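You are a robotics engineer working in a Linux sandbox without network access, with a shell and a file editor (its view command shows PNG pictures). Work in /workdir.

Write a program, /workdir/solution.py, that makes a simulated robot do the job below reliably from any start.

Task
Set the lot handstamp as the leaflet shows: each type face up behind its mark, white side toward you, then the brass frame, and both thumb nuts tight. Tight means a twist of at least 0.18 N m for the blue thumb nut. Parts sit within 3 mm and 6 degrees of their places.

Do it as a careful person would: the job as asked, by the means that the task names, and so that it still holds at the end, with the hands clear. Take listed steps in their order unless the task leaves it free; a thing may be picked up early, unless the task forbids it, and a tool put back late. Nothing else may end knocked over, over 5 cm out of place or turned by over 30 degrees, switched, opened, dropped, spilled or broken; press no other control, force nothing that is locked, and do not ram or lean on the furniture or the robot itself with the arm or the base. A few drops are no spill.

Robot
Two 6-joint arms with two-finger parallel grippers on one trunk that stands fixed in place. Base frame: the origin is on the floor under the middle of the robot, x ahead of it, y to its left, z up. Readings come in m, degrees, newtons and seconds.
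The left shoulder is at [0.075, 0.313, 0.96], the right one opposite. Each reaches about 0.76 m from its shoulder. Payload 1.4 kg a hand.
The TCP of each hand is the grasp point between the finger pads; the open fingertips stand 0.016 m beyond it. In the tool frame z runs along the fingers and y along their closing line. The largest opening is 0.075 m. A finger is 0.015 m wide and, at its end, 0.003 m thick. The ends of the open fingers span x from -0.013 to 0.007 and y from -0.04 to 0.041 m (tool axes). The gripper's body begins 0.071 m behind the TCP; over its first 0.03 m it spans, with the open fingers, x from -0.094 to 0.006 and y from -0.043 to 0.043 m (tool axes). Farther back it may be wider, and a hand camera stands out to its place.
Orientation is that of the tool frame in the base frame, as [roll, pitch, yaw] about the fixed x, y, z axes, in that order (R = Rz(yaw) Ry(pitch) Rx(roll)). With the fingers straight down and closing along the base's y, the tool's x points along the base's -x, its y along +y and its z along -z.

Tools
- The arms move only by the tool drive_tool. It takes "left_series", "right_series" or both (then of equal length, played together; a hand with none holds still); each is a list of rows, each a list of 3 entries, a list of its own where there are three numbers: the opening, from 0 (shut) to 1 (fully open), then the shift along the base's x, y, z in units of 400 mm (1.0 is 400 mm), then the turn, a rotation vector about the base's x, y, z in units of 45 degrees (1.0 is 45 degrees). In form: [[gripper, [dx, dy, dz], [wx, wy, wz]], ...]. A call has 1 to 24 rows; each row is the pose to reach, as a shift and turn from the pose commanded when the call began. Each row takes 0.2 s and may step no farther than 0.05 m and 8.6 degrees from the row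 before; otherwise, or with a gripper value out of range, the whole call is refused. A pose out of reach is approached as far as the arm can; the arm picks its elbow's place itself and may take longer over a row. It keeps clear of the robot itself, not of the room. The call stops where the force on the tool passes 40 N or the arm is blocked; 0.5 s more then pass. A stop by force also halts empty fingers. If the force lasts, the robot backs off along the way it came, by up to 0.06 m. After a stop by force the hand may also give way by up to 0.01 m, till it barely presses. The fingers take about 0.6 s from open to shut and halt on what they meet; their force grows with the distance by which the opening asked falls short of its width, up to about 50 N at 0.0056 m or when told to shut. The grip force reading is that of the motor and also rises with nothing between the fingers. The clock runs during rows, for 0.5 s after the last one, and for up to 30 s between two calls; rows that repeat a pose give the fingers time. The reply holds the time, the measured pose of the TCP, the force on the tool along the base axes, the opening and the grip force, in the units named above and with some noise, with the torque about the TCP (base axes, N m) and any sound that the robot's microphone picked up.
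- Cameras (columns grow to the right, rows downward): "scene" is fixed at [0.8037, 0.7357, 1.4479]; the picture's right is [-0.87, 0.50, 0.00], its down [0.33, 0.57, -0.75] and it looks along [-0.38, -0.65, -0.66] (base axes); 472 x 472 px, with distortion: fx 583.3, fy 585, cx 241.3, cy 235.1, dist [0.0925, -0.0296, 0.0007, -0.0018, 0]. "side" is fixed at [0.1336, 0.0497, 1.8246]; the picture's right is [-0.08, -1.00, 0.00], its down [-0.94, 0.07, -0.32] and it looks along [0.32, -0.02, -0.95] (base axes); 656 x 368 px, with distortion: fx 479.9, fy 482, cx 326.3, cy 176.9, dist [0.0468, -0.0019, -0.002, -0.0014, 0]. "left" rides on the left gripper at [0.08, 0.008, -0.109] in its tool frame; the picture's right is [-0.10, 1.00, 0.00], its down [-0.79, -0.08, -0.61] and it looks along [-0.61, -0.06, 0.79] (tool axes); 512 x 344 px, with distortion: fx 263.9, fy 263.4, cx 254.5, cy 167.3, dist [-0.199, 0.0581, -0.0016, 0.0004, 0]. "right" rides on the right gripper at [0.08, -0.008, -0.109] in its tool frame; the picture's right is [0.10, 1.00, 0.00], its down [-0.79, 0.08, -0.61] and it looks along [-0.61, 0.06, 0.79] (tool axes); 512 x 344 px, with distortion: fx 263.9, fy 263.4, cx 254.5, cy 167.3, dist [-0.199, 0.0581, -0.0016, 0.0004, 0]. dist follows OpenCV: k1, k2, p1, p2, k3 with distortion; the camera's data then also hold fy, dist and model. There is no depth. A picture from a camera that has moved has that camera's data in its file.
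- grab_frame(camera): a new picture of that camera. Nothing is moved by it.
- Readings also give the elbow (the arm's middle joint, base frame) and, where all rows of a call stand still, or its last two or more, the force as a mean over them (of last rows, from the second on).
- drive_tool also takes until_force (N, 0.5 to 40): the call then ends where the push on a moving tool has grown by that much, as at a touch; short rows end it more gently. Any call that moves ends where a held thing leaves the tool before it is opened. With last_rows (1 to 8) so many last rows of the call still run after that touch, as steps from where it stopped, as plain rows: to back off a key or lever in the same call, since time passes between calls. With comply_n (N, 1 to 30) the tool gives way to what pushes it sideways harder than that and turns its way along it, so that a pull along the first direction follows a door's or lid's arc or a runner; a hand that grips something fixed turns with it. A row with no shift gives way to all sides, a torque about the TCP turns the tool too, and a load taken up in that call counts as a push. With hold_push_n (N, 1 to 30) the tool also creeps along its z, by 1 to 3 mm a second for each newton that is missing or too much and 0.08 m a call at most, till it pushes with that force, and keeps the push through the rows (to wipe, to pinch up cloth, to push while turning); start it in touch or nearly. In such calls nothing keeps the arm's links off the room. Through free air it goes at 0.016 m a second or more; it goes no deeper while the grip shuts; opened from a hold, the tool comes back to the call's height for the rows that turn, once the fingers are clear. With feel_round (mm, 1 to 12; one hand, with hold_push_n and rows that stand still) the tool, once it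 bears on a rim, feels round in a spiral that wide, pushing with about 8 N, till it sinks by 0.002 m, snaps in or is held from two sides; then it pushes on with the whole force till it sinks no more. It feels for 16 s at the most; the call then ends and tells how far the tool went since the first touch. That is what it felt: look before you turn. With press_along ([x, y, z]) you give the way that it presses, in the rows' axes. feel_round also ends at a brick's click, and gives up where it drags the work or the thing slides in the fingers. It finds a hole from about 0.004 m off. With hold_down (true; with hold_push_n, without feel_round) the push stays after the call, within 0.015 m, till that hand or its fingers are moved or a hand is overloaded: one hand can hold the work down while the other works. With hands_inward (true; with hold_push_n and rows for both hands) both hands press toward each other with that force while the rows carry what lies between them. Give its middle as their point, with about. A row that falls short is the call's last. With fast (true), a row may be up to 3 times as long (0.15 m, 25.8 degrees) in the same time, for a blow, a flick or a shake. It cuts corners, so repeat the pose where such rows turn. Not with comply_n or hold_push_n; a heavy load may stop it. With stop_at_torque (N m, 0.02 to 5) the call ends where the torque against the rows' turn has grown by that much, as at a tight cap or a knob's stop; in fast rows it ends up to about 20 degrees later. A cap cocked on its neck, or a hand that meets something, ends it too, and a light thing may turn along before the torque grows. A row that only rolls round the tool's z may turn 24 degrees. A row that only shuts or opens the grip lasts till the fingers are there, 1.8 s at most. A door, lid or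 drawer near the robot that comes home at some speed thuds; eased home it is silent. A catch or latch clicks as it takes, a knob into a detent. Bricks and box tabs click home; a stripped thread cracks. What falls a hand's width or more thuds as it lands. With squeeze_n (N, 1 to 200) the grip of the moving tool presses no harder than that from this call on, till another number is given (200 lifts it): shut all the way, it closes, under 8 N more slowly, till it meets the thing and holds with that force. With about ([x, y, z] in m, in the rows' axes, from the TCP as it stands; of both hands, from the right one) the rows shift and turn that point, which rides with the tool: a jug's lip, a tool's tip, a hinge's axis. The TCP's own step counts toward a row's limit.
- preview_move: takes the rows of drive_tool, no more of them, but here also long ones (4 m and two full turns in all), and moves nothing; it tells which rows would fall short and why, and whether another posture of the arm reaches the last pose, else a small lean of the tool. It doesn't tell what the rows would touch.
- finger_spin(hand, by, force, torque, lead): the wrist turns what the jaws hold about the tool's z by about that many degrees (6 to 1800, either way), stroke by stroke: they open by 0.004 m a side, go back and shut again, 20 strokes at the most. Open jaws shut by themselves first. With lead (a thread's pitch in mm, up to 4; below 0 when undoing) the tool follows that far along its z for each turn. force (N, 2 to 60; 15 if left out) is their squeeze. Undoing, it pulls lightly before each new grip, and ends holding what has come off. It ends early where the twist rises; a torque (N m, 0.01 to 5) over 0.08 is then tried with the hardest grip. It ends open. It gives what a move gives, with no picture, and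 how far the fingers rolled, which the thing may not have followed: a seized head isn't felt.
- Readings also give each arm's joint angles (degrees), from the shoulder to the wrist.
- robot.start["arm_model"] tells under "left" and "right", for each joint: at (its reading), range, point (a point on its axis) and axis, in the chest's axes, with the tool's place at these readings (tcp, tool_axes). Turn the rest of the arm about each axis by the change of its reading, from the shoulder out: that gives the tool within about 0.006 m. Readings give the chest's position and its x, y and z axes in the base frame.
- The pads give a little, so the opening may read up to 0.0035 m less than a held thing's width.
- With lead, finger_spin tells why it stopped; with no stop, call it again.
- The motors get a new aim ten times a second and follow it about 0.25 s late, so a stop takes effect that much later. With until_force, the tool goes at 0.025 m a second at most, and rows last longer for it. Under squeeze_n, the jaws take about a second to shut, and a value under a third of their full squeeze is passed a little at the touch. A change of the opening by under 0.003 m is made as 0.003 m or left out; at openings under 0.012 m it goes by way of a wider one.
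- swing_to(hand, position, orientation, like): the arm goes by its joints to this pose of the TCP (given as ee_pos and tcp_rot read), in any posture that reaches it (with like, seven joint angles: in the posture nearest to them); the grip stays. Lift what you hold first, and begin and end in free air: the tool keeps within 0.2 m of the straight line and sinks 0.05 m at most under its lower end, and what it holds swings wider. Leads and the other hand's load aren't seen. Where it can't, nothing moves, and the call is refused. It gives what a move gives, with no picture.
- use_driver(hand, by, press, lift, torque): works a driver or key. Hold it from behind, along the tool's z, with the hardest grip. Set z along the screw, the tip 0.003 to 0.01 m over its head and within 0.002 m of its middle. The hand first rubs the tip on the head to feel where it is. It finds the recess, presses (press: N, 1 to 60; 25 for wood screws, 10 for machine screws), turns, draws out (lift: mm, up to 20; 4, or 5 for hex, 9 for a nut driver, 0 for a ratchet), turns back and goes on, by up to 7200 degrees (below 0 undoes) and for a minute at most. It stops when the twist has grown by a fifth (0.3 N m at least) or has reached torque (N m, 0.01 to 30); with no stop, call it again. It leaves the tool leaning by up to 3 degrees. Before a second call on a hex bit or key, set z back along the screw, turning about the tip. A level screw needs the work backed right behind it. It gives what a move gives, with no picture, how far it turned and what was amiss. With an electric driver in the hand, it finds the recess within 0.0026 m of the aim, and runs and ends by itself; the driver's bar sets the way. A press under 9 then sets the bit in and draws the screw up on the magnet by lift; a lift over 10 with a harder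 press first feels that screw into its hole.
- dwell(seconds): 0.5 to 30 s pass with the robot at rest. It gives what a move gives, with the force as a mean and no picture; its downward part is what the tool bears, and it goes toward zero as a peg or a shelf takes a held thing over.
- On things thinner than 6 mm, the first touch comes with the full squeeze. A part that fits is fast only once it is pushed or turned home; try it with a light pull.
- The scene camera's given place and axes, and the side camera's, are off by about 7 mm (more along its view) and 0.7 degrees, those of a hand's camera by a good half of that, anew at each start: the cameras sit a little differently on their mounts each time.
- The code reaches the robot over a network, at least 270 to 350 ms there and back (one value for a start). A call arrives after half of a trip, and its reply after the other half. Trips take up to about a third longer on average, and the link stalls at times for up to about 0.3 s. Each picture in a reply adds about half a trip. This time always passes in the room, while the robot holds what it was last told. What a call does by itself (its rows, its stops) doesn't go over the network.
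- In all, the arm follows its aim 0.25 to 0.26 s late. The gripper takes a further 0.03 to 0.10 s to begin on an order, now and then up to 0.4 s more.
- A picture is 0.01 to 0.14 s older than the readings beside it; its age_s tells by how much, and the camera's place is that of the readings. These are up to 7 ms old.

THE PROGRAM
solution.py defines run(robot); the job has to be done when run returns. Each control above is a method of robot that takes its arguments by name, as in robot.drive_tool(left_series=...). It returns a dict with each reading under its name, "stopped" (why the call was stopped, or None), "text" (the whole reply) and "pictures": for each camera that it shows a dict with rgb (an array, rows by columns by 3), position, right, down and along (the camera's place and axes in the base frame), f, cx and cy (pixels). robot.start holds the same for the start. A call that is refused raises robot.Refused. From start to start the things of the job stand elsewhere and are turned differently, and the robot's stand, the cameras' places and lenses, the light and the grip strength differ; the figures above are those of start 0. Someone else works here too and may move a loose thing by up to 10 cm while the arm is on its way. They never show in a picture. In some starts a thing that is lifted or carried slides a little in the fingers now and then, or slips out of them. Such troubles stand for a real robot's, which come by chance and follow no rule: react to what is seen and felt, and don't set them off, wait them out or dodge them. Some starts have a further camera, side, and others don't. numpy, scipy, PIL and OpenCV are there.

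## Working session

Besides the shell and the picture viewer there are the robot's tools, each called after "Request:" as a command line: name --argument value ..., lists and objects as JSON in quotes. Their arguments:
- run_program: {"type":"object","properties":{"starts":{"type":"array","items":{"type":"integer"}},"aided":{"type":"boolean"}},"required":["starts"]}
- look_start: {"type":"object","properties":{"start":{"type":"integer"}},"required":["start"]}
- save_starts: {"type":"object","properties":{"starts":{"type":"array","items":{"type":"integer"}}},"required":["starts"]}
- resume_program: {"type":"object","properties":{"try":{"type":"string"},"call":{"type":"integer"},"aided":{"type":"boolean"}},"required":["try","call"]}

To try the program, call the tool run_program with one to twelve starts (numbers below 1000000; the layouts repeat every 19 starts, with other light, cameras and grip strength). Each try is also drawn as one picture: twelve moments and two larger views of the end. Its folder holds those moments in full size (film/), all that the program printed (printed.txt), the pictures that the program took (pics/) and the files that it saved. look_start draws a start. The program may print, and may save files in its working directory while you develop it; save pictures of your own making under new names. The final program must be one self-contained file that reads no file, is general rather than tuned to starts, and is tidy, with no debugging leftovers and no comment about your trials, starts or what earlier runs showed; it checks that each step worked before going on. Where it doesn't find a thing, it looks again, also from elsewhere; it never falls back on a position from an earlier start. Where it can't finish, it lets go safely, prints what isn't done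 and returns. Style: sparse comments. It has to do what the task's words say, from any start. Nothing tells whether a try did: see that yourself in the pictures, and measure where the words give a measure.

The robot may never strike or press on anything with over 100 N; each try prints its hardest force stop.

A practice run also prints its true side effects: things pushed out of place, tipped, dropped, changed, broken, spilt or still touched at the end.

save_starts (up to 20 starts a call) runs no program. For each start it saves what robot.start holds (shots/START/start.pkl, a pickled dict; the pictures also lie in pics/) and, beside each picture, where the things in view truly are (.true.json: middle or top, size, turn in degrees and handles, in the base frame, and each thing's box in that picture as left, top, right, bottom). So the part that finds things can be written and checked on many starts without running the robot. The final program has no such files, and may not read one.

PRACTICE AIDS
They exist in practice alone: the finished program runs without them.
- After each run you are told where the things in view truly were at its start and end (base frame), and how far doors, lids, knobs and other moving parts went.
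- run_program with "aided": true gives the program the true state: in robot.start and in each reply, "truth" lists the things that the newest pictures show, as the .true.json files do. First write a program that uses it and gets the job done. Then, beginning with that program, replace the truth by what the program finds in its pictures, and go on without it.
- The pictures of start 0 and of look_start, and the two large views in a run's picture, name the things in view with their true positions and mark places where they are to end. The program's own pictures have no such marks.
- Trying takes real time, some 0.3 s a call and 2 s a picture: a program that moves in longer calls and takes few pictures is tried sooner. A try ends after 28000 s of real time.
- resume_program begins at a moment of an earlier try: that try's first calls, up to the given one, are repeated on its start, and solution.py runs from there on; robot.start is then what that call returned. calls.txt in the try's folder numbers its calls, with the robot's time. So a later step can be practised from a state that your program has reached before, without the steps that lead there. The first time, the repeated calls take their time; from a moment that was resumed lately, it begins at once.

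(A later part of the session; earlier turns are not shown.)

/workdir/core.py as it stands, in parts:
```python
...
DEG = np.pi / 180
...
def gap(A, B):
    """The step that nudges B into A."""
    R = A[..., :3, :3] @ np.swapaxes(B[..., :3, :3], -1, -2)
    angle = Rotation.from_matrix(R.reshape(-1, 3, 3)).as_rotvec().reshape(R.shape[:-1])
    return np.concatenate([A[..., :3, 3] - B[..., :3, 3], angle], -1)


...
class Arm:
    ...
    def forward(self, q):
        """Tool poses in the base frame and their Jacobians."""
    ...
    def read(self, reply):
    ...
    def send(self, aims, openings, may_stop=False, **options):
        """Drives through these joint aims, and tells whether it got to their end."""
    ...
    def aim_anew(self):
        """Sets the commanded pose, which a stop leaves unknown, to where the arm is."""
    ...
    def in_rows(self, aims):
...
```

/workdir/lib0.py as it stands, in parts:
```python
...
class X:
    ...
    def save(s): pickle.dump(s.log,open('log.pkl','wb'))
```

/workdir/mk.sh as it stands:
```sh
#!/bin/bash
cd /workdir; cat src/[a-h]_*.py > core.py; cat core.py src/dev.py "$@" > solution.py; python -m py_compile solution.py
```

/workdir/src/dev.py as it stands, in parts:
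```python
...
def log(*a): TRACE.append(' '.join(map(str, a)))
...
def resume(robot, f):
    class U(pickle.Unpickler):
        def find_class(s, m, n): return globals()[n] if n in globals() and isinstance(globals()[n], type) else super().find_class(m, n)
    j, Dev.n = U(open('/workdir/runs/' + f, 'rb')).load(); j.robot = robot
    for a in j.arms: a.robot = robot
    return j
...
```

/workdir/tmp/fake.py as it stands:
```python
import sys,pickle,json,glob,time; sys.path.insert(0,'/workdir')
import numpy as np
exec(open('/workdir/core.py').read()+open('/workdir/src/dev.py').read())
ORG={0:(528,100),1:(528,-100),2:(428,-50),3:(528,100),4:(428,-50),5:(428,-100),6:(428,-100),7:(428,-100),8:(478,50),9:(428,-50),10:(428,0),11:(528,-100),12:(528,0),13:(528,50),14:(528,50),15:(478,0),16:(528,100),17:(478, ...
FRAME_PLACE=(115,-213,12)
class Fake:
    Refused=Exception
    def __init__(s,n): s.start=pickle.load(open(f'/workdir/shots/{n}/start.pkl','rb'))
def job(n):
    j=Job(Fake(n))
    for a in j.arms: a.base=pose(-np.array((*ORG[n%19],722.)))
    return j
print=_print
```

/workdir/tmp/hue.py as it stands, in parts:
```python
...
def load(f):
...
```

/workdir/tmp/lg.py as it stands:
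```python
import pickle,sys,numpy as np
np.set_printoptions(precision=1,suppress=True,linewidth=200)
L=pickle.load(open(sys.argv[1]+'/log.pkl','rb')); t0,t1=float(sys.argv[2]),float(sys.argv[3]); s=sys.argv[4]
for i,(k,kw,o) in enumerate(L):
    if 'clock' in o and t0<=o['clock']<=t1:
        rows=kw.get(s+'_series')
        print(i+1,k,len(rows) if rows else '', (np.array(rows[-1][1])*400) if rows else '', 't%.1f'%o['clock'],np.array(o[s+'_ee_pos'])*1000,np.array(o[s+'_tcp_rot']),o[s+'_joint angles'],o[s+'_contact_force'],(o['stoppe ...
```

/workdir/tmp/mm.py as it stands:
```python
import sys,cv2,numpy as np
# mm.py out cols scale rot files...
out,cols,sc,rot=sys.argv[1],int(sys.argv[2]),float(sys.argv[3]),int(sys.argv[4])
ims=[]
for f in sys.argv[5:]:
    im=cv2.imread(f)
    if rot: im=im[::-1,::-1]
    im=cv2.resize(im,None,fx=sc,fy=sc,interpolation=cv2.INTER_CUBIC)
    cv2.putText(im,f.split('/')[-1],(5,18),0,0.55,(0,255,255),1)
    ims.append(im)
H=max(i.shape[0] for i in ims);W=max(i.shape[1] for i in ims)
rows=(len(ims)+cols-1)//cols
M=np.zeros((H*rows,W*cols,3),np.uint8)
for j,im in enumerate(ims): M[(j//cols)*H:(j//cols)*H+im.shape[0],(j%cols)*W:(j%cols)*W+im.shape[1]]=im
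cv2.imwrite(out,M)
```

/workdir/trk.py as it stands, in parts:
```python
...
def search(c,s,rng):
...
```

Request:
resume_program --try "039_start125" --call 364 --aided true

```text
start 125: the program ran to its end; ended at 828 s after 37 calls; force stops 0; side effects: ls type two is still touched; picture: runs/040_start125/film.png
truly, at the start (base frame, m): figure nine type middle [0.483, 0.205, 0.74], turned -90.0 degrees; figure two type middle [0.483, 0.117, 0.74], turned -90.0 degrees; letter l type middle [0.483, 0.073, 0.74], turned -90.0 degrees; figure three type middle [0.545, 0.161, 0.74], turned -90.0 degrees; figure seven type middle [0.545, 0.117, 0.74], turned -90.0 degrees; figure four type middle [0.545, 0.073, 0.74], turned -90.0 degrees; letter t type middle [0.483, -0.361, 0.74], turned -90.0 degrees; letter o type middle [0.483, -0.405, 0.74], turned -90.0 degrees; brass clamp frame middle [0.643, -0.313, 0.738], turned -90.0 degrees; blue thumb nut middle [0.553, -0.295, 0.728], turned -90.0 degrees; blue thumb nut middle [0.564, -0.378, 0.728], turned 149.0 degrees; packing carton front flap middle [0.57, 0.365, 0.87], turned to 6.0 degrees (shut -90.0, open 60.0); packing carton left flap middle [0.63, 0.45, 0.866], turned to 7.0 degrees (shut -90.0, open 60.0); figure one type middle [0.483, -0.317, 0.74], turned -90.0 degrees; packing carton right flap middle [0.63, 0.28, 0.866], turned to 5.0 degrees (shut -90.0, open 60.0); letter f type middle [0.483, -0.273, 0.74], turned -90.0 degrees
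truly, at the end (base frame, m): figure nine type middle [0.415, -0.102, 0.728], turned -90.0 degrees; figure two type middle [0.502, -0.087, 0.787], turned -90.0 degrees; letter l type middle [0.529, -0.151, 0.756], turned -90.0 degrees; figure three type middle [0.545, 0.161, 0.74], turned -90.0 degrees; figure seven type middle [0.528, -0.095, 0.756], turned -90.0 degrees; figure four type middle [0.529, -0.109, 0.756], turned -90.0 degrees; letter t type middle [0.528, -0.123, 0.756], turned -90.0 degrees; letter o type middle [0.529, -0.137, 0.756], turned -90.0 degrees; brass clamp frame middle [0.643, -0.313, 0.738], turned -90.0 degrees; blue thumb nut middle [0.553, -0.295, 0.728], turned -90.0 degrees; blue thumb nut middle [0.564, -0.378, 0.728], turned 149.0 degrees; handstamp block middle [0.529, -0.101, 0.744], turned -90.0 degrees; stamp board middle [0.594, -0.1, 0.722], turned -90.0 degrees; stamp leaflet middle [0.66, 0.018, 0.867], turned -90.0 degrees; letter f type middle [0.483, -0.273, 0.74], turned -90.0 degrees; figure one type middle [0.483, -0.317, 0.74], turned -90.0 degrees
truly, parts that move: packing carton front flap turns from -90 (shut) to 60 (open) degrees: 6 at the start, 6 to 6 on the way, 6 at the end; packing carton left flap turns from -90 (shut) to 60 (open) degrees: 7 at the start, 7 to 7 on the way, 7 at the end; packing carton right flap turns from -90 (shut) to 60 (open) degrees: 5 at the start, 5 to 5 on the way, 5 at the end
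.6, 0.0, 32.8, 70.0, 78.7, -57.2] [-16.7, -7.8, -2.5] [0.11, -0.2, 0.0] 
dwell t805.9 [523.4 -64.6 786.3] [177.7, 12.0, -95.2] [27.3, 72.6, 0.0, 32.8, 70.0, 78.7, -57.2] [-16.4, -7.6, -2.5] [0.13, -0.17, -0.03] 
dwell t807.2 [523.4 -64.7 786.2] [177.7, 12.0, -95.2] [27.3, 72.6, 0.0, 32.8, 70.0, 78.7, -57.2] [-16.4, -7.3, -3.3] [0.16, -0.19, -0.03] 
back t808.5 [513.7 -69.7 804.9] [176.2, 11.0, -95.4] [27.3, 70.5, 0.0, 33.0, 73.9, 78.7, -57.3] [2.1, 1.4, 0.0] [0.0, 0.03, -0.01] 
dwell t809.8 [514.7 -69.1 799.7] [176.2, 11.0, -95.4] [27.3, 70.9, 0.0, 33.1, 73.2, 78.7, -57.3] [3.3, 2.5, -0.5] [0.03, 0.01, -0.02] 
dwell t811.1 [514.6 -69.2 799.5] [176.2, 11.0, -95.4] [27.3, 70.9, 0.0, 33.2, 73.1, 78.7, -57.3] [3.2, 3.5, 0.0] [0.01, 0.0, -0.02] 
dwell t812.5 [514.6 -69.2 799.6] [176.2, 11.0, -95.4] [27.3, 70.9, 0.0, 33.2, 73.1, 78.7, -57.3] [3.8, 2.5, 0.0] [0.04, 0.03, -0.01] 
back t813.7 [511.5 -70.9 806.8] [176.6, 11.3, -95.3] [27.3, 67.5, 0.0, 38.3, 70.9, 78.7, -57.4] [3.0, 1.1, -1.1] [0.04, 0.02, -0.01] 
dwell t815.0 [511.  -71.1 805.5] [176.5, 11.2, -95.3] [27.3, 67.5, 0.0, 38.6, 70.7, 78.7, -57.4] [3.4, 1.8, -0.1] [0.01, 0.02, -0.02] 
dwell t816.4 [511.  -71.1 805.5] [176.5, 11.2, -95.3] [27.3, 67.5, 0.0, 38.7, 70.7, 78.7, -57.4] [3.5, 1.0, -0.5] [-0.02, 0.02, -0.01] 
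dwell t817.7 [510.9 -71.1 805.6] [176.5, 11.2, -95.3] [27.3, 67.5, 0.0, 38.7, 70.7, 78.7, -57.4] [3.4, 2.1, -0.2] [0.02, 0.02, 0.02] 
back t818.9 [505.2 -73.9 806.1] [176.5, 11.2, -95.3] [27.3, 64.5, 0.0, 44.3, 68.1, 78.7, -57.4] [2.3, 1.3, -0.1] [-0.02, -0.01, -0.02] 
dwell t820.3 [505.1 -73.9 806.1] [176.5, 11.2, -95.3] [27.3, 64.5, 0.0, 44.3, 68.1, 78.7, -57.4] [2.4, 0.9, 0.3] [0.04, 0.04, -0.03] 
dwell t821.6 [505.1 -74.  806.1] [176.5, 11.2, -95.3] [27.3, 64.5, 0.0, 44.3, 68.1, 78.7, -57.4] [3.0, 1.5, -0.3] [0.04, 0.01, 0.01] 
dwell t822.9 [505.  -74.  806.1] [176.5, 11.2, -95.3] [27.3, 64.5, 0.0, 44.3, 68.1, 78.7, -57.4] [3.4, 0.5, -0.5] [0.05, 0.02, -0.01] 
back t824.2 [499.2 -77.3 805. ] [176.3, 11.1, -95.4] [27.3, 62.2, 0.0, 49.0, 65.8, 78.7, -57.4] [1.5, 1.5, -0.5] [0.02, 0.09, -0.01] 
dwell t825.5 [499.2 -77.4 805. ] [176.3, 11.1, -95.4] [27.3, 62.2, 0.0, 49.1, 65.8, 78.7, -57.4] [2.8, 1.8, 0.0] [0.01, 0.04, -0.01] 
dwell t826.9 [499.2 -77.5 805. ] [176.3, 11.1, -95.4] [27.3, 62.2, 0.0, 49.1, 65.8, 78.7, -57.4] [1.9, 0.4, 0.1] [0.01, -0.04, -0.06] 
dwell t828.2 [499.1 -77.5 805.1] [176.3, 11.1, -95.4] [27.3, 62.2, 0.0, 49.1, 65.8, 78.7, -57.4] [1.7, 1.1, 0.2] [0.02, 0.05, -0.01]
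```

```bash
cd /workdir && head -12 runs/040_start125/printed.txt; ls runs/040_start125/pics; cat src/b_model.py | sed -n '/^def make_leaflet/,/^def /p'; python tmp/mm.py tmp/o.png 3 1.5 0 $(ls runs/040_start125/pics/*.png | tail -3)
```

```text
start t781.6 [463.6 -96.5 799.8] [-178.7, 13.4, -93.8] [27.5, 45.6, 0.0, 81.3, 44.9, 79.2, -57.8] [0.5, -0.1, -0.3] [0.01, -0.02, -0.02] 
move t785.4 [541.6 -56.5 822.5] [-177.4, 14.3, -94.0] [27.4, 71.5, 0.0, 26.8, 71.9, 79.2, -57.4] [-3.6, -2.0, -0.4] [0.06, -0.12, -0.02] 
dwell t786.8 [540.8 -54.4 810.4] [-178.1, 14.7, -94.5] [27.4, 72.2, 0.0, 28.2, 70.1, 78.6, -56.9] [-6.1, -3.9, -1.4] [0.14, -0.2, 0.0] 
dwell t789.6 [523.5 -63.7 787.3] [177.8, 12.1, -95.2] [27.4, 72.5, 0.0, 32.8, 70.0, 78.7, -57.2] [-16.7, -8.1, -2.0] [0.11, -0.22, -0.06] 
dwell t791.0 [523.5 -63.7 787.2] [177.8, 12.1, -95.2] [27.4, 72.5, 0.0, 32.8, 70.0, 78.7, -57.2] [-16.3, -7.3, -2.1] [0.1, -0.19, -0.02] 
dwell t792.3 [523.5 -63.8 787.1] [177.8, 12.1, -95.2] [27.4, 72.5, 0.0, 32.8, 70.0, 78.7, -57.2] [-16.3, -8.0, -2.3] [0.1, -0.18, 0.0] 
dwell t793.6 [523.5 -63.9 787. ] [177.8, 12.1, -95.2] [27.4, 72.5, 0.0, 32.8, 70.0, 78.7, -57.2] [-17.3, -7.8, -2.2] [0.12, -0.2, -0.03] 
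dwell t795.0 [523.5 -63.9 786.9] [177.8, 12.0, -95.2] [27.4, 72.5, 0.0, 32.8, 70.0, 78.7, -57.2] [-15.6, -8.5, -2.8] [0.13, -0.22, 0.0] 
dwell t797.9 [523.5 -64.1 786.8] [177.8, 12.0, -95.2] [27.4, 72.5, 0.0, 32.8, 70.0, 78.7, -57.2] [-15.8, -8.0, -3.2] [0.14, -0.21, 0.01] 
dwell t799.2 [523.4 -64.3 786.7] [177.8, 12.0, -95.2] [27.4, 72.6, 0.0, 32.8, 70.0, 78.7, -57.2] [-16.3, -8.3, -2.9] [0.12, -0.2, 0.0] 
dwell t800.5 [523.4 -64.4 786.6] [177.8, 12.0, -95.2] [27.4, 72.6, 0.0, 32.8, 70.0, 78.7, -57.2] [-15.8, -7.4, -2.7] [0.13, -0.13, -0.03] 
dwell t801.9 [523.4 -64.5 786.5] [177.8, 12.0, -95.2] [27.3, 72.6, 0.0, 32.8, 70.0, 78.7, -57.2] [-15.7, -8.3, -2.4] [0.14, -0.2, -0.01] 
412_right.json
412_right.png
415_scene.json
415_scene.png
416_side.json
416_side.png
417_right.json
417_right.png
423_scene.json
423_scene.png
424_side.json
424_side.png
425_right.json
425_right.png
def make_leaflet():
    sheet = box((0, 3), (-92, 328.5), (0, 297), 'paper', pose((66.5, 0, 2), turn(Y * 15 * DEG)))
    looks = [sheet, box((71.5, 200), (-92, 328.5), (0, 4)), box((65.5, 70.5), (-92, 328.5), (0, 0.7))]
    return Body('leaflet', 'fixed', looks, [sheet, box((110, 205), (-92, 328.5), (0, 170))],
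                pose(), spread((0.7, 0.7, 0.3), 0.15))


def make_block():
```

View /workdir/tmp/o.png

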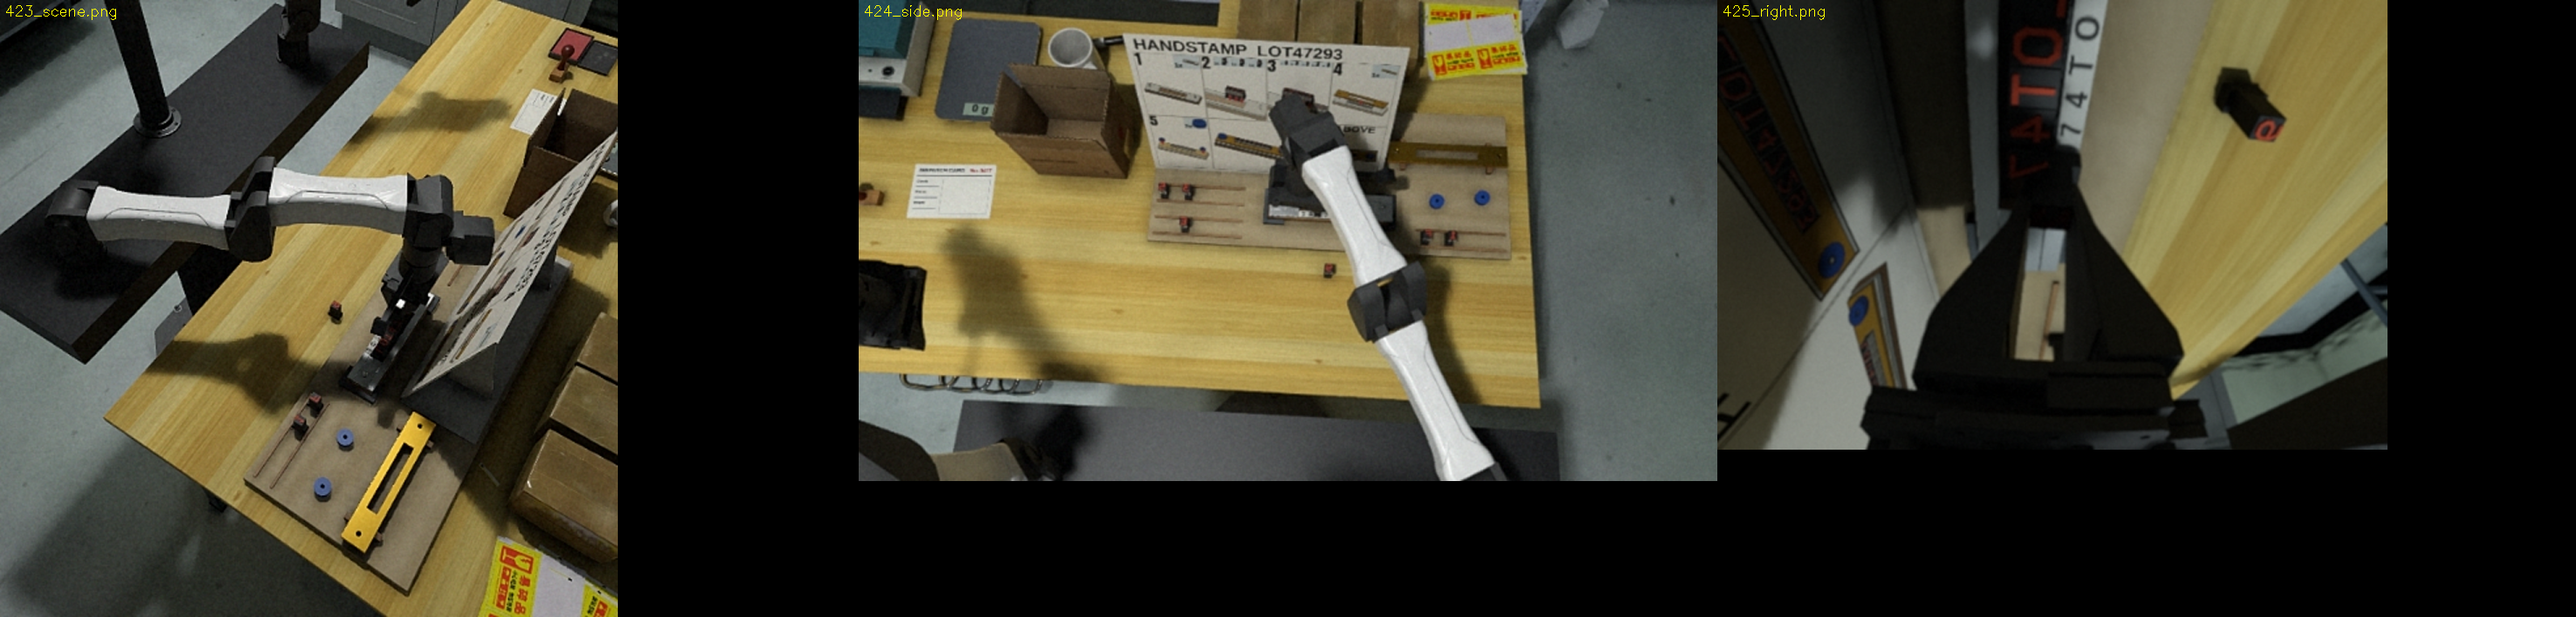

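```bash
cd /workdir && cat > src/x13.py <<'EOF'
def main(robot):
    exec(open('/workdir/tmp/fake.py').read().split('def job')[0]) if 0 else None
    job = resume(robot, '039_start125/c220.ck'); arm = job.arms[1]; arm.held = None
    L = pickle.load(open('/workdir/runs/039_start125/log.pkl', 'rb'))
    def show(n, o): print(n, 't%.1f' % o['clock'], np.array(o['right_ee_pos']) * 1000, o['right_joint angles'], o['right_contact_force'], o['right_wrist_torque'], (o['stopped'] or '')[:50])
    arm.read(robot.start); arm.aim_anew(); arm.asked = 0
    def go(q, n=4):
        arm.send(arm.in_rows(np.linspace(arm.aim, np.array(q) * DEG, 12)[1:]), 0, may_stop=True); show('move', arm.reply)
        for i in range(n): show('dwell', arm.read(robot.dwell(seconds=1)))
    go([27.4, 35, 81, 55, 79.2, -57.4], 0)
    go([0, 35, 81, 55, 79.2, -57.4], 0)
    go([0, 71.5, 26, 72, 79.2, -57.4])
    go([0, 66, 26, 72, 79.2, -57.4], 2)
    go([0, 75, 15, 76, 79.2, -57.4], 3)
    go([0, 71.5, 26, 72, 79.2, -57.4], 1)
    for b in (10, 16, 22, 27.4): go([b, 71.5, 26, 72, 79.2, -57.4], 2)
EOF
./mk.sh src/x13.py
```

```text
(no output)
```

Request:
resume_program --try "039_start125" --call 364 --aided true

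```text
start 125: the program ran to its end; ended at 849 s after 32 calls; force stops 0; side effects: packing carton was pushed out of place; packing carton right was changed; ls type two is still touched; stamp leaflet is still touched; picture: runs/041_start125/film.png
truly, at the start (base frame, m): figure nine type middle [0.483, 0.205, 0.74], turned -90.0 degrees; figure two type middle [0.483, 0.117, 0.74], turned -90.0 degrees; letter l type middle [0.483, 0.073, 0.74], turned -90.0 degrees; figure three type middle [0.545, 0.161, 0.74], turned -90.0 degrees; figure seven type middle [0.545, 0.117, 0.74], turned -90.0 degrees; figure four type middle [0.545, 0.073, 0.74], turned -90.0 degrees; letter t type middle [0.483, -0.361, 0.74], turned -90.0 degrees; letter o type middle [0.483, -0.405, 0.74], turned -90.0 degrees; brass clamp frame middle [0.643, -0.313, 0.738], turned -90.0 degrees; blue thumb nut middle [0.553, -0.295, 0.728], turned -90.0 degrees; blue thumb nut middle [0.564, -0.378, 0.728], turned 149.0 degrees; packing carton front flap middle [0.57, 0.365, 0.87], turned to 6.0 degrees (shut -90.0, open 60.0); packing carton left flap middle [0.63, 0.45, 0.866], turned to 7.0 degrees (shut -90.0, open 60.0); figure one type middle [0.483, -0.317, 0.74], turned -90.0 degrees; packing carton right flap middle [0.63, 0.28, 0.866], turned to 5.0 degrees (shut -90.0, open 60.0); letter f type middle [0.483, -0.273, 0.74], turned -90.0 degrees
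truly, at the end (base frame, m): figure nine type middle [0.415, -0.102, 0.728], turned -90.0 degrees; figure two type middle [0.548, -0.108, 0.794], turned -95.0 degrees; letter l type middle [0.529, -0.15, 0.756], turned -90.0 degrees; figure three type middle [0.545, 0.161, 0.74], turned -90.0 degrees; figure seven type middle [0.529, -0.095, 0.756], turned -90.0 degrees; figure four type middle [0.528, -0.109, 0.756], turned -90.0 degrees; letter t type middle [0.528, -0.123, 0.756], turned -90.0 degrees; letter o type middle [0.528, -0.137, 0.756], turned -90.0 degrees; brass clamp frame middle [0.643, -0.313, 0.738], turned -90.0 degrees; blue thumb nut middle [0.553, -0.295, 0.728], turned -90.0 degrees; blue thumb nut middle [0.564, -0.378, 0.728], turned 149.0 degrees; handstamp block middle [0.529, -0.101, 0.744], turned -90.0 degrees; stamp board middle [0.594, -0.1, 0.722], turned -90.0 degrees; letter f type middle [0.483, -0.273, 0.74], turned -90.0 degrees; figure one type middle [0.483, -0.317, 0.74], turned -90.0 degrees; paper strip middle [0.765, -0.217, 0.711], its own corners [[0.745, -0.212, 0.71], [0.782, -0.227, 0.71], [0.785, -0.222, 0.71], [0.748, -0.207, 0.71]], 100% lying open
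truly, parts that move: packing carton front flap turns from -90 (shut) to 60 (open) degrees: 6 at the start, 6 to 6 on the way, 6 at the end; packing carton left flap turns from -90 (shut) to 60 (open) degrees: 7 at the start, 7 to 7 on the way, 7 at the end; packing carton right flap turns from -90 (shut) to 60 (open) degrees: 5 at the start, 5 to 5 on the way, 5 at the end
 0.01, 0.01] 
move t802.4 [ 598.2 -304.2  839.9] [0.1, 68.3, 0.0, 29.4, 71.6, 79.2, -57.5] [-7.6, -0.3, -3.0] [0.03, -0.07, 0.0] 
dwell t804.2 [ 598.2 -304.5  840.4] [0.1, 68.2, 0.0, 29.5, 71.6, 79.2, -57.5] [-5.3, 0.4, -2.7] [-0.01, -0.06, 0.0] 
dwell t806.0 [ 598.3 -304.5  840.5] [0.1, 68.2, 0.0, 29.5, 71.6, 79.2, -57.5] [-5.4, 0.3, -2.6] [0.01, -0.02, -0.04] 
move t809.8 [ 578.6 -304.9  775.7] [0.1, 73.4, 0.0, 33.6, 68.9, 79.3, -57.5] [4.3, -0.1, -1.7] [0.0, 0.04, 0.0] 
dwell t811.6 [ 585.  -304.7  785.1] [0.1, 72.1, 0.0, 34.1, 67.9, 79.3, -57.5] [3.2, -0.5, -0.3] [0.0, 0.0, 0.01] 
dwell t813.5 [ 584.9 -304.7  785.2] [0.1, 72.1, 0.0, 34.1, 67.9, 79.3, -57.5] [2.3, -0.6, -1.2] [-0.01, 0.03, 0.01] 
dwell t815.3 [ 584.9 -304.8  785.2] [0.1, 72.1, 0.0, 34.1, 67.9, 79.3, -57.5] [2.2, -0.5, 0.6] [0.0, 0.0, 0.03] 
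move t818.4 [ 590.4 -304.9  795.3] [0.1, 72.3, 0.0, 31.4, 69.3, 79.3, -57.5] [-20.8, 1.0, -4.3] [-0.04, -0.16, 0.02] 
dwell t819.3 [ 584.7 -304.7  781.4] [0.1, 72.6, 0.0, 34.0, 67.7, 79.4, -57.5] [4.8, -0.3, -0.3] [0.0, 0.02, -0.01] stopped (right hand): the arm was blocked; the com
move t822.5 [ 579.2 -216.1  789.4] [9.9, 72.2, 0.0, 32.9, 68.8, 79.7, -56.8] [1.4, -0.3, 0.8] [-0.03, 0.02, -0.02] 
dwell t824.3 [ 579.1 -216.1  789.5] [9.9, 72.1, 0.0, 33.0, 68.7, 79.7, -57.0] [2.1, -1.0, -0.2] [-0.02, 0.03, -0.04] 
dwell t826.1 [ 579.1 -216.1  789.5] [9.9, 72.1, 0.0, 33.0, 68.7, 79.7, -57.0] [2.0, 0.4, 0.0] [-0.02, 0.03, 0.01] 
move t829.3 [ 566.2 -162.7  790.3] [15.8, 72.0, 0.0, 33.0, 69.0, 79.5, -56.8] [-0.7, -0.8, -0.3] [0.0, -0.03, -0.04] 
dwell t831.1 [ 566.1 -162.4  790.5] [15.9, 72.1, 0.0, 32.9, 69.2, 79.4, -56.8] [-1.8, -1.1, -0.5] [0.01, 0.02, 0.02] 
dwell t833.0 [ 566.1 -162.3  790.6] [15.9, 72.1, 0.0, 32.8, 69.2, 79.4, -56.8] [-1.9, -0.4, 0.1] [0.0, 0.02, -0.01] 
move t837.4 [ 558.  -117.2  798.9] [20.6, 72.0, 0.0, 31.3, 69.5, 79.0, -56.9] [-2.1, 0.3, 1.7] [-0.04, -0.13, 0.1] 
dwell t839.2 [ 557.8 -117.6  799. ] [20.6, 71.9, 0.0, 31.4, 69.5, 79.0, -56.9] [-1.3, 0.5, -0.3] [-0.05, -0.09, 0.08] 
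dwell t841.1 [ 557.8 -117.6  799. ] [20.6, 71.9, 0.0, 31.4, 69.5, 79.0, -56.9] [-0.9, 0.1, -1.7] [-0.04, -0.13, 0.13] 
move t845.2 [551.7 -90.2 815.1] [23.7, 71.5, 0.0, 28.5, 71.5, 79.2, -57.3] [3.1, 1.2, -0.2] [-0.02, 0.04, -0.01] 
dwell t847.0 [555.8 -92.6 815.4] [23.3, 71.5, 0.0, 28.6, 70.8, 79.2, -57.3] [3.5, 0.8, -1.1] [0.01, 0.02, -0.02] 
dwell t848.9 [555.7 -92.6 815.4] [23.3, 71.4, 0.0, 28.6, 70.8, 79.2, -57.3] [3.1, 1.1, 0.8] [0.02, 0.0, 0.0]
```

```bash
cd /workdir && head -12 runs/041_start125/printed.txt; python - <<'EOF'
import pickle
L=pickle.load(open('/workdir/runs/041_start125/log.pkl','rb'))
for i,(k,kw,o) in enumerate(L):
    t=o['text'].split('chest axes')[1].split('\n',1)
    if len(t)>1 and t[1].strip(): print(i+1,k,o['clock'],t[1][:300])
EOF
```

```text
move t785.9 [ 447.1 -104.7  871.8] [27.5, 36.0, 0.0, 80.7, 54.9, 79.2, -57.6] [1.0, 0.1, 0.5] [0.0, 0.01, -0.03] 
move t788.9 [ 493.1 -305.2  872.6] [0.1, 35.9, 0.0, 80.7, 55.1, 79.4, -57.8] [0.6, -0.4, -0.6] [-0.01, 0.02, 0.01] 
move t792.0 [ 603.9 -304.9  831.2] [0.1, 69.0, 0.0, 30.1, 69.3, 79.4, -57.5] [-4.8, -0.2, -1.0] [0.02, -0.04, 0.0] 
dwell t793.8 [ 604.1 -304.5  833. ] [0.1, 69.4, 0.0, 28.8, 70.2, 79.4, -57.5] [-3.7, -0.4, 0.1] [0.03, -0.01, 0.03] 
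dwell t795.6 [ 603.7 -304.9  832.1] [0.1, 69.6, 0.0, 28.7, 70.3, 79.4, -57.5] [-1.5, 0.5, -1.1] [-0.04, -0.02, 0.02] 
dwell t797.5 [ 603.8 -304.9  832.1] [0.1, 69.6, 0.0, 28.7, 70.3, 79.4, -57.5] [-3.6, 1.0, -0.9] [0.0, -0.04, 0.0] 
dwell t799.3 [ 603.8 -304.9  832.1] [0.1, 69.6, 0.0, 28.7, 70.3, 79.4, -57.5] [-2.9, 0.1, -0.2] [0.01, 0.01, 0.01] 
move t802.4 [ 598.2 -304.2  839.9] [0.1, 68.3, 0.0, 29.4, 71.6, 79.2, -57.5] [-7.6, -0.3, -3.0] [0.03, -0.07, 0.0] 
dwell t804.2 [ 598.2 -304.5  840.4] [0.1, 68.2, 0.0, 29.5, 71.6, 79.2, -57.5] [-5.3, 0.4, -2.7] [-0.01, -0.06, 0.0] 
dwell t806.0 [ 598.3 -304.5  840.5] [0.1, 68.2, 0.0, 29.5, 71.6, 79.2, -57.5] [-5.4, 0.3, -2.6] [0.01, -0.02, -0.04] 
move t809.8 [ 578.6 -304.9  775.7] [0.1, 73.4, 0.0, 33.6, 68.9, 79.3, -57.5] [4.3, -0.1, -1.7] [0.0, 0.04, 0.0] 
dwell t811.6 [ 585.  -304.7  785.1] [0.1, 72.1, 0.0, 34.1, 67.9, 79.3, -57.5] [3.2, -0.5, -0.3] [0.0, 0.0, 0.01] 
12 drive_tool 808.7 stops so far: 1
stopped in row 10 (right hand): the arm was blocked; the commanded pose is now the measured one
13 swing_to 809.8 stops so far: 1
14 dwell 811.6 stops so far: 1
15 dwell 813.5 stops so far: 1
16 dwell 815.3 stops so far: 1
17 drive_tool 818.4 stops so far: 1
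18 dwell 819.3 stops so far: 2
stopped (right hand): the arm was blocked; the commanded pose is now the measured one
19 drive_tool 822.5 stops so far: 2
20 dwell 824.3 stops so far: 2
21 dwell 826.1 stops so far: 2
22 drive_tool 829.3 stops so far: 2
23 dwell 831.1 stops so far: 2
24 dwell 833.0 stops so far: 2
25 drive_tool 836.3 stops so far: 2
26 swing_to 837.4 stops so far: 2
27 dwell 839.2 stops so far: 2
28 dwell 841.1 stops so far: 2
29 drive_tool 844.1 stops so far: 2
30 swing_to 845.2 stops so far: 2
31 dwell 847.0 stops so far: 2
32 dwell 848.9 stops so far: 2
```

```bash
cd /workdir && cat tmp/q2.py | head -30; python tmp/lg.py runs/035_start111 845 880 left | cut -c1-190; python tmp/lg.py runs/037_start108 370 392 right | cut -c1-190
```

```text
import pickle,sys,numpy as np
sys.path.insert(0,'/workdir'); sys.path.insert(0,'/workdir/tmp')
from core import *
np.set_printoptions(precision=1,suppress=True,linewidth=220)
run=sys.argv[1]; n=int(run.split('start')[1])
L=pickle.load(open(run+'/log.pkl','rb'))
class R: start=pickle.load(open('shots/%d/start.pkl'%n,'rb'))
arms={s:Arm(R,s) for s in ('left','right')}
cmd={s:a.forward(a.reading)[0] for s,a in arms.items()}
a,b=int(sys.argv[2]),int(sys.argv[3])
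for i,(k,kw,o) in enumerate(L):
    if k!='drive_tool': continue
    s=[x for x in kw if x.endswith('series')][0]; side=s.split('_')[0]; arm=arms[side]
    r=kw[s][-1]
    cmd[side]=nudged(cmd[side],np.r_[np.array(r[1])*400,np.array(r[2])*45*DEG])
    arm.read(o)
    if o['stopped']: cmd[side]=arm.forward(arm.reading)[0]
    q,miss=arm.inverse(cmd[side],arm.reading)
    g=gap(cmd[side],arm.forward(arm.reading)[0])
    if a<=i<b: print(i,side[0],len(kw[s]),'cmd-read',g[:3],g[3:]/DEG,'q',(q-arm.reading)/DEG,'%.1f'%miss,'rd-j',arm.reading/DEG-np.array(o[side+'_joint angles'])[JOINTS],'elb %.0f'%(arm.reading[2]/DEG),'OUT'*('out of reach' in o['text']))
359 drive_tool 24 [ 3.6  1.3 -1.5] t847.0 [528.3 116.8 784.4] [174.2  11.  -94.7] [19.6, 74.9, 0.0, 29.0, 84.7, 99.1, 106.1] [-1.4, 0.3, 2.8] 
360 drive_tool 24 [ 2.8  1.  -0.3] t852.6 [532.6 115.8 785. ] [174.4  10.9 -95.1] [19.5, 78.6, 0.0, 21.4, 88.3, 99.1, 105.6] [2.6, -0.1, 4.2] 
361 drive_tool 24 [3.5 0.3 2.6] t858.3 [534.  116.1 785. ] [174.8  10.7 -94.9] [19.4, 77.8, 0.0, 23.0, 87.0, 99.0, 105.6] [-2.0, 1.4, 2.5] 
362 drive_tool 24 [ 8.  -1.6  3. ] t863.9 [546.8 113.8 792.5] [177.8  10.1 -94.4] [19.2, 79.5, 0.0, 17.5, 87.8, 99.2, 105.4] [-0.1, -0.5, 0.8] 
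363 drive_tool 24 [-8.5  3.1 -9.6] t869.5 [530.1 119.8 767.6] [172.8  11.2 -95.3] [19.2, 81.8, 0.0, 18.9, 89.0, 99.0, 105.4] [1.4, -0.6, 1.2] 
364 drive_tool 24 [ 2.3 -0.7  4.4] t875.1 [540.4 116.3 784.7] [176.2  10.3 -94.6] [19.2, 76.9, 0.0, 24.6, 84.8, 99.0, 105.3] [-2.1, 0.8, 0.4] 
365 drive_tool 15 [-1.8  0.7 -2.6] t879.0 [537.7 117.2 784.3] [176.1  10.3 -94.7] [19.2, 74.7, 0.0, 29.3, 82.4, 99.0, 105.3] [-2.9, 0.6, 3.3] 
153 drive_tool 24 [  4.1  -8.2 -11.5] t375.0 [532.5  30.8 780.8] [178.   40.5 -88.5] [28.1, 71.9, 0.0, 40.0, 49.2, 53.5, -57.8] [-1.8, -0.9, 0.8] 
154 drive_tool 24 [ 7.5 -0.1 -0.7] t380.7 [536.1  31.  778. ] [176.5  40.1 -89.5] [27.9, 76.7, 0.0, 30.8, 55.0, 53.2, -58.1] [-3.4, 0.7, 0.4] 
155 drive_tool 19 [-6.9  7.8 -1.4] t385.4 [533.4  36.4 775.4] [178.2  41.2 -88.5] [28.4, 72.8, 0.0, 39.8, 47.6, 53.1, -57.1] [2.5, 2.4, 0.5] 
156 drive_tool 24 [-2.1 -2.2  0.6] t391.1 [532.6  35.7 774.8] [-175.9   41.3  -84.6] [28.9, 66.5, 0.0, 53.2, 36.6, 54.9, -57.3] [2.2, 1.6, 1.4] 
```

```bash
cd /workdir && cat > tmp/sc.py <<'EOF'
import pickle,glob,re,numpy as np
R=[]
for f in sorted(glob.glob('runs/0[234]*_start*/log.pkl')):
    try: L=pickle.load(open(f,'rb'))
    except Exception as e: continue
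    if not isinstance(L,list) or not L or not all(isinstance(x,tuple) and len(x)==3 for x in L): continue
    for k,kw,o in L:
        m=re.search(r"(left|right) joints allow a turn about the tool's z of: \[(.*?), (.*?)\]",o.get('text',''))
        if m: R.append([m[1]=='left']+o[m[1]+'_joint angles']+[float(m[2]),float(m[3])])
R=np.array(R); np.save('tmp/sc.npy',R); print(R.shape)
np.set_printoptions(precision=0,suppress=True,linewidth=200)
for left in (1,0):
    A=R[R[:,0]==left]; roll=A[:,7]
    print('side',left); print(A[::max(len(A)//6,1),1:])
    for s in (1,-1):
        full=np.abs((A[:,8]-A[:,9])-236)<25
        print(s,full.mean())
    B=A[~full]; B=B[np.lexsort((B[:,5],np.round(B[:,6]/8)))]
    print(len(B)); print(B[::max(len(B)//35,1)][:,[4,5,6,7,8,9]])
EOF
python tmp/sc.py
```

```text
(6172, 10)
side 1
[[  29.   24.    0.   87.   60.   95.   28.  150.  -90.]
 [  18.   70.    0.   41.   73.   84.  105.   10.  -10.]
 [   4.   24.    0.   88.   58.   91.    5.  130. -110.]
 [  19.   69.    0.   55.   71.  110.  -57.   60. -180.]
 [  20.   45.    0.   96.   40.   89.  105.  230.  -10.]
 [  20.   46.    0.   85.   43.  101.   79.  200.  -40.]
 [  46.   64.    0.   60.   53.   99. -103.   10.  -60.]]
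1 0.6977627691008864
-1 0.6977627691008864
716
[[ 50.  49.  51. -58.  60. -40.]
 [ 39.  47.  68. -37.  80. -20.]
 [ 50.  64.  72. 103.  30. -10.]
 [ 62.  54.  79. 104.  70. -10.]
 [ 61.  58.  84. 101.  60. -10.]
 [ 53.  59.  78. 114.  40.   0.]
 [ 56.  61.  84. 102.  50. -10.]
 [ 52.  62.  82. 105.  40. -10.]
 [ 59.  63.  79.  92.  60. -20.]
 [ 42.  64.  80. -52.  60. -40.]
 [ 52.  65.  79. 113.  30.   0.]
 [ 49.  68.  82. 105.  30. -10.]
 [ 48.  69.  83. 100.  30. -10.]
 [ 52.  70.  83.  82.  40. -30.]
 [ 40.  72.  82. 108.  20. -10.]
 [ 39.  73.  82. 104.  10. -10.]
 [ 40.  74.  84. 105.  20. -10.]
 [ 33.  75.  81. 108.  10. -10.]
 [ 33.  77.  82. 107.  10. -10.]
 [ 26.  81.  82. 107.   0. -10.]
 [ 17.  84.  82. 108.   0.   0.]
 [ 57.  58.  89. 107.  50. -10.]
 [ 52.  62.  85. 106.  40. -10.]
 [ 50.  64.  84. 106.  30. -10.]
 [ 46.  71.  88. 102.  20. -10.]
 [ 46.  74.  91. 101.  20. -10.]
 [ 40.  76.  90. 103.  20. -10.]
 [ 36.  78.  90. 104.  10. -10.]
 [ 23.  85.  90. 103.   0. -10.]
 [ 56.  62.  92.  80.  60. -30.]
 [ 51.  65.  92.  75.  40. -40.]
 [ 51.  70.  92.  80.  40. -30.]
 [ 42.  73.  93. 101.  20. -10.]
 [ 37.  76.  93. 102.  10. -10.]
 [ 32.  84.  99. 105.  10. -10.]
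 [ 57.  64. 103.  80.  80. -30.]]
side 0
[[ -40.    1.    0.  109.   69.   91.  -40.  170.  -80.]
 [  -9.   42.    0.   93.   41.   89.  -94.  220.  -20.]
 [  37.   56.    0.   68.   57.  100.   81.   30. -210.]
 [  17.   37.    0.  101.   42.   80.  -84.  210.  -30.]
 [  17.   39.    0.  101.   40.   81.  -73.  200.  -40.]
 [  26.   37.    0.  101.   38.   81.  -81.  210.  -30.]
 [   0.   72.    0.   31.   69.   79.  -58.    0.  -60.]]
1 0.9169077044438602
-1 0.9169077044438602
316
[[  52.   38.   55.  -57.   60.  -60.]
 [  48.   48.   56.  -54.   40.  -60.]
 [  40.   49.   54.  -57.   20.  -60.]
 [  37.   51.   54.  -57.   10.  -60.]
 [  50.   32.   67.  -69.   40.  -40.]
 [  48.   39.   66.  -70.   30.  -40.]
 [  47.   58.   67.  -60.   40.  -50.]
 [  44.   62.   75.  -59.   30.  -50.]
 [  36.   67.   75.  -59.   10.  -50.]
 [  50.   54.   83.  -70.   40.  -40.]
 [  48.   64.   76.  -63.   40.  -50.]
 [  48.   64.   79.  -62.   60.  -50.]
 [  39.   66.   76.  -58.   20.  -60.]
 [  39.   67.   77.  -60.   20.  -50.]
 [  44.   68.   79.  -57.   40.  -60.]
 [  32.   69.   80.  -57.   10.  -60.]
 [  31.   69.   80.  -58.   10.  -60.]
 [  29.   70.   80.  -58.   10.  -60.]
 [  33.   74.   79.  -57.   10.  -60.]
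 [  61.   53.   90.  -94.   60.  -20.]
 [  63.   55.   90.  -97.   70.  -20.]
 [  60.   57.   91.  -89.   60.  -20.]
 [  60.   59.   90.  -88.   80.  -20.]
 [  58.   60.   89.  -87.   60.  -30.]
 [  59.   62.   91.  -97.   60.  -20.]
 [  57.   64.   90.  -80.   70.  -30.]
 [  41.   69.   86.  -62.   30.  -50.]
 [  65.   62.   99.   97.   20. -120.]
 [  60.   55.  102.   83.   30.  -70.]
 [  58.   57.  101.   83.   30.  -70.]
 [  59.   58.  102.   97.   20.  -50.]
 [  58.   59.  102.   97.   20.  -50.]
 [  57.   60.  101.   97.   20.  -50.]
 [  65.   62.  101.  101.   10.  -80.]
 [  65.   62.  101.  101.   10.  -80.]
 [  50.   85.  105.  118.    0.    0.]]
```

```bash
cd /workdir && cat > src/x13.py <<'EOF'
def main(robot):
    job = resume(robot, '039_start125/c220.ck'); arm = job.arms[1]; arm.held = None
    def show(n, o): print(n, 't%.1f' % o['clock'], np.array(o['right_ee_pos']) * 1000, o['right_joint angles'], o['right_contact_force'], o['right_wrist_torque'], (o['stopped'] or '')[:50])
    arm.read(robot.start); arm.aim_anew(); arm.asked = 0
    def go(q, n=4):
        arm.send(arm.in_rows(np.linspace(arm.aim, np.array(q) * DEG, 8)[1:]), 0, may_stop=True); show('move %s' % q, arm.reply)
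        for i in range(n): show('   dwell', arm.read(robot.dwell(seconds=1)))
    go([27.4, 35, 81, 55, 79.2, -57.4], 0)
    go([-10, 35, 81, 55, 79.2, -57.4], 0)
    for q in ([-10, 71.5, 26, 72, 79, -57], [-10, 66, 26, 72, 79, -57], [-10, 75, 15, 76, 79, -57], [-10, 70, 29, 78, 79, -57], [-10, 40, 60, 85, 79, -57]):
        s = gap(arm.forward(np.array([arm.aim * (1 - a) + a * np.array(q) * DEG for a in np.linspace(0.1, 1, 10)]))[0], arm.forward(arm.aim)[0])
        o = robot.preview_move(right_series=[[0, (x[:3] / 400).tolist(), (x[3:] / DEG / 45).tolist()] for x in s])
        print(q, o['text'][:400])
    for q in ([-10, 45, 55, 70, 79, -57], [-10, 45, 55, 78, 79, -57], [-10, 45, 55, 85, 79, -57], [-10, 55, 40, 60, 79, -57], [-10, 60, 30, 60, 79, -57], [-10, 65, 20, 60, 79, -57],
              [-10, 60, 40, 60, 79, 0], [-10, 65, 30, 60, 79, 0], [-10, 70, 20, 60, 79, 0], [-10, 45, 70, 60, 79, 0]): go(q, 1)
EOF
./mk.sh src/x13.py
```

```text
(no output)
```

Request:
resume_program --try "039_start125" --call 364 --aided true

```text
start 125: the program ran to its end; ended at 832 s after 28 calls; force stops 0; side effects: ls type two is still touched; picture: runs/042_start125/film.png
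truly, at the start (base frame, m): figure nine type middle [0.483, 0.205, 0.74], turned -90.0 degrees; figure two type middle [0.483, 0.117, 0.74], turned -90.0 degrees; letter l type middle [0.483, 0.073, 0.74], turned -90.0 degrees; figure three type middle [0.545, 0.161, 0.74], turned -90.0 degrees; figure seven type middle [0.545, 0.117, 0.74], turned -90.0 degrees; figure four type middle [0.545, 0.073, 0.74], turned -90.0 degrees; letter t type middle [0.483, -0.361, 0.74], turned -90.0 degrees; letter o type middle [0.483, -0.405, 0.74], turned -90.0 degrees; brass clamp frame middle [0.643, -0.313, 0.738], turned -90.0 degrees; blue thumb nut middle [0.553, -0.295, 0.728], turned -90.0 degrees; blue thumb nut middle [0.564, -0.378, 0.728], turned 149.0 degrees; packing carton front flap middle [0.57, 0.365, 0.87], turned to 6.0 degrees (shut -90.0, open 60.0); packing carton left flap middle [0.63, 0.45, 0.866], turned to 7.0 degrees (shut -90.0, open 60.0); figure one type middle [0.483, -0.317, 0.74], turned -90.0 degrees; packing carton right flap middle [0.63, 0.28, 0.866], turned to 5.0 degrees (shut -90.0, open 60.0); letter f type middle [0.483, -0.273, 0.74], turned -90.0 degrees
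truly, at the end (base frame, m): figure nine type middle [0.415, -0.102, 0.728], turned -90.0 degrees; figure two type middle [0.457, -0.325, 0.774], turned 177.0 degrees; letter l type middle [0.529, -0.15, 0.756], turned -90.0 degrees; figure three type middle [0.545, 0.161, 0.74], turned -90.0 degrees; figure seven type middle [0.529, -0.095, 0.756], turned -90.0 degrees; figure four type middle [0.528, -0.109, 0.756], turned -90.0 degrees; letter t type middle [0.528, -0.123, 0.756], turned -90.0 degrees; letter o type middle [0.528, -0.137, 0.756], turned -90.0 degrees; brass clamp frame middle [0.643, -0.313, 0.738], turned -90.0 degrees; blue thumb nut middle [0.553, -0.295, 0.728], turned -90.0 degrees; blue thumb nut middle [0.564, -0.378, 0.728], turned 149.0 degrees; figure one type middle [0.483, -0.317, 0.74], turned -90.0 degrees; letter f type middle [0.483, -0.273, 0.74], turned -90.0 degrees; handstamp block middle [0.529, -0.101, 0.744], turned -90.0 degrees; stamp board middle [0.594, -0.1, 0.722], turned -90.0 degrees; paper strip middle [0.765, -0.217, 0.711], its own corners [[0.745, -0.212, 0.71], [0.782, -0.227, 0.71], [0.785, -0.222, 0.71], [0.748, -0.207, 0.71]], 100% lying open
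truly, parts that move: packing carton front flap turns from -90 (shut) to 60 (open) degrees: 6 at the start, 6 to 6 on the way, 6 at the end; packing carton left flap turns from -90 (shut) to 60 (open) degrees: 7 at the start, 7 to 7 on the way, 7 at the end; packing carton right flap turns from -90 (shut) to 60 (open) degrees: 5 at the start, 5 to 5 on the way, 5 at the end
.01] 
   dwell t793.1 [ 528.8 -387.4  921.3] [-9.9, 44.5, 0.0, 55.3, 69.9, 79.3, -57.1] [-1.4, 0.5, 0.0] [-0.01, -0.03, 0.02] 
move [-10, 45, 55, 78, 79, -57] t795.4 [ 497.1 -381.   920.2] [-9.9, 44.5, 0.0, 55.3, 77.5, 79.1, -57.0] [-1.5, 0.6, -1.0] [0.0, -0.03, 0.02] 
   dwell t797.2 [ 496.5 -381.1  920.5] [-9.9, 44.6, 0.0, 55.2, 77.6, 79.1, -57.0] [-1.0, -0.2, -0.1] [0.02, -0.01, -0.02] 
move [-10, 45, 55, 85, 79, -57] t799.5 [ 472.  -377.4  921.3] [-10.0, 44.6, 0.0, 55.5, 83.1, 79.0, -57.0] [-3.2, 0.4, -1.1] [-0.04, -0.07, -0.05] 
   dwell t801.3 [ 472.2 -377.2  921.5] [-10.0, 44.6, 0.0, 55.5, 83.1, 79.0, -57.0] [-1.7, 0.4, -0.1] [-0.02, -0.08, -0.01] 
move [-10, 55, 40, 60, 79, -57] t803.5 [ 614.9 -400.1  920.4] [-9.8, 54.4, 0.0, 40.5, 60.5, 78.8, -57.0] [-0.7, 0.7, -0.5] [0.03, 0.01, 0.0] 
   dwell t805.4 [ 615.1 -400.3  920.6] [-9.8, 54.5, 0.0, 40.4, 60.5, 78.8, -57.0] [-2.4, 0.6, -0.3] [0.03, 0.01, 0.01] 
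move [-10, 60, 30, 60, 79, -57] t807.6 [ 646.3 -405.9  933.6] [-9.9, 59.4, 0.0, 30.2, 59.8, 78.9, -57.0] [-3.8, 0.9, -1.5] [0.01, -0.07, 0.02] 
   dwell t809.5 [ 645.9 -405.9  935. ] [-9.9, 59.4, 0.0, 29.9, 60.1, 78.9, -57.0] [-2.6, 0.2, -0.2] [0.02, -0.04, 0.0] 
move [-10, 65, 20, 60, 79, -57] t811.7 [ 641.  -405.2  878.3] [-9.9, 65.1, 0.0, 29.9, 60.0, 78.8, -57.0] [-21.0, 3.7, -8.7] [-0.01, -0.04, 0.0] 
   dwell t814.1 [ 635.1 -404.1  862.2] [-9.8, 66.9, 0.0, 29.2, 61.4, 78.9, -57.0] [3.4, 0.5, 0.2] [0.0, 0.03, 0.0] 
move [-10, 60, 40, 60, 79, 0] t817.7 [ 563.6 -354.6  796.6] [-12.5, 61.8, 0.0, 54.3, 52.1, 69.6, -3.0] [2.7, -0.4, -0.4] [-0.02, 0.01, -0.01] 
   dwell t819.5 [ 563.5 -354.7  796.5] [-12.5, 61.7, 0.0, 54.3, 52.1, 69.6, -3.0] [2.3, -1.1, -0.6] [0.04, 0.04, -0.03] 
move [-10, 65, 30, 60, 79, 0] t821.8 [ 595.  -361.1  815.1] [-12.6, 62.7, 0.0, 48.7, 50.2, 69.4, -2.3] [1.6, -0.8, 0.4] [0.01, 0.05, 0.02] 
   dwell t823.6 [ 595.2 -360.9  814.8] [-12.5, 62.7, 0.0, 48.7, 50.1, 69.4, -2.3] [-0.4, -0.4, 0.5] [-0.02, -0.03, 0.03] 
move [-10, 70, 20, 60, 79, 0] t825.9 [ 619.9 -365.5  821.3] [-12.6, 64.5, 0.0, 44.7, 47.3, 69.0, -2.3] [1.5, 0.0, 0.4] [-0.02, 0.05, 0.03] 
   dwell t827.7 [ 619.8 -365.4  821. ] [-12.6, 64.5, 0.0, 44.7, 47.3, 69.0, -2.3] [0.6, -0.4, 1.0] [-0.01, 0.02, -0.03] 
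move [-10, 45, 70, 60, 79, 0] t829.9 [ 460.7 -335.   789.5] [-13.0, 50.6, 0.0, 78.9, 52.8, 69.7, -2.5] [1.9, -0.3, 1.0] [-0.01, 0.06, 0.0] 
   dwell t831.8 [ 460.  -334.8  788.8] [-13.0, 50.6, 0.0, 79.0, 52.8, 69.7, -2.5] [1.2, -1.2, -1.1] [-0.03, -0.02, 0.02]
```

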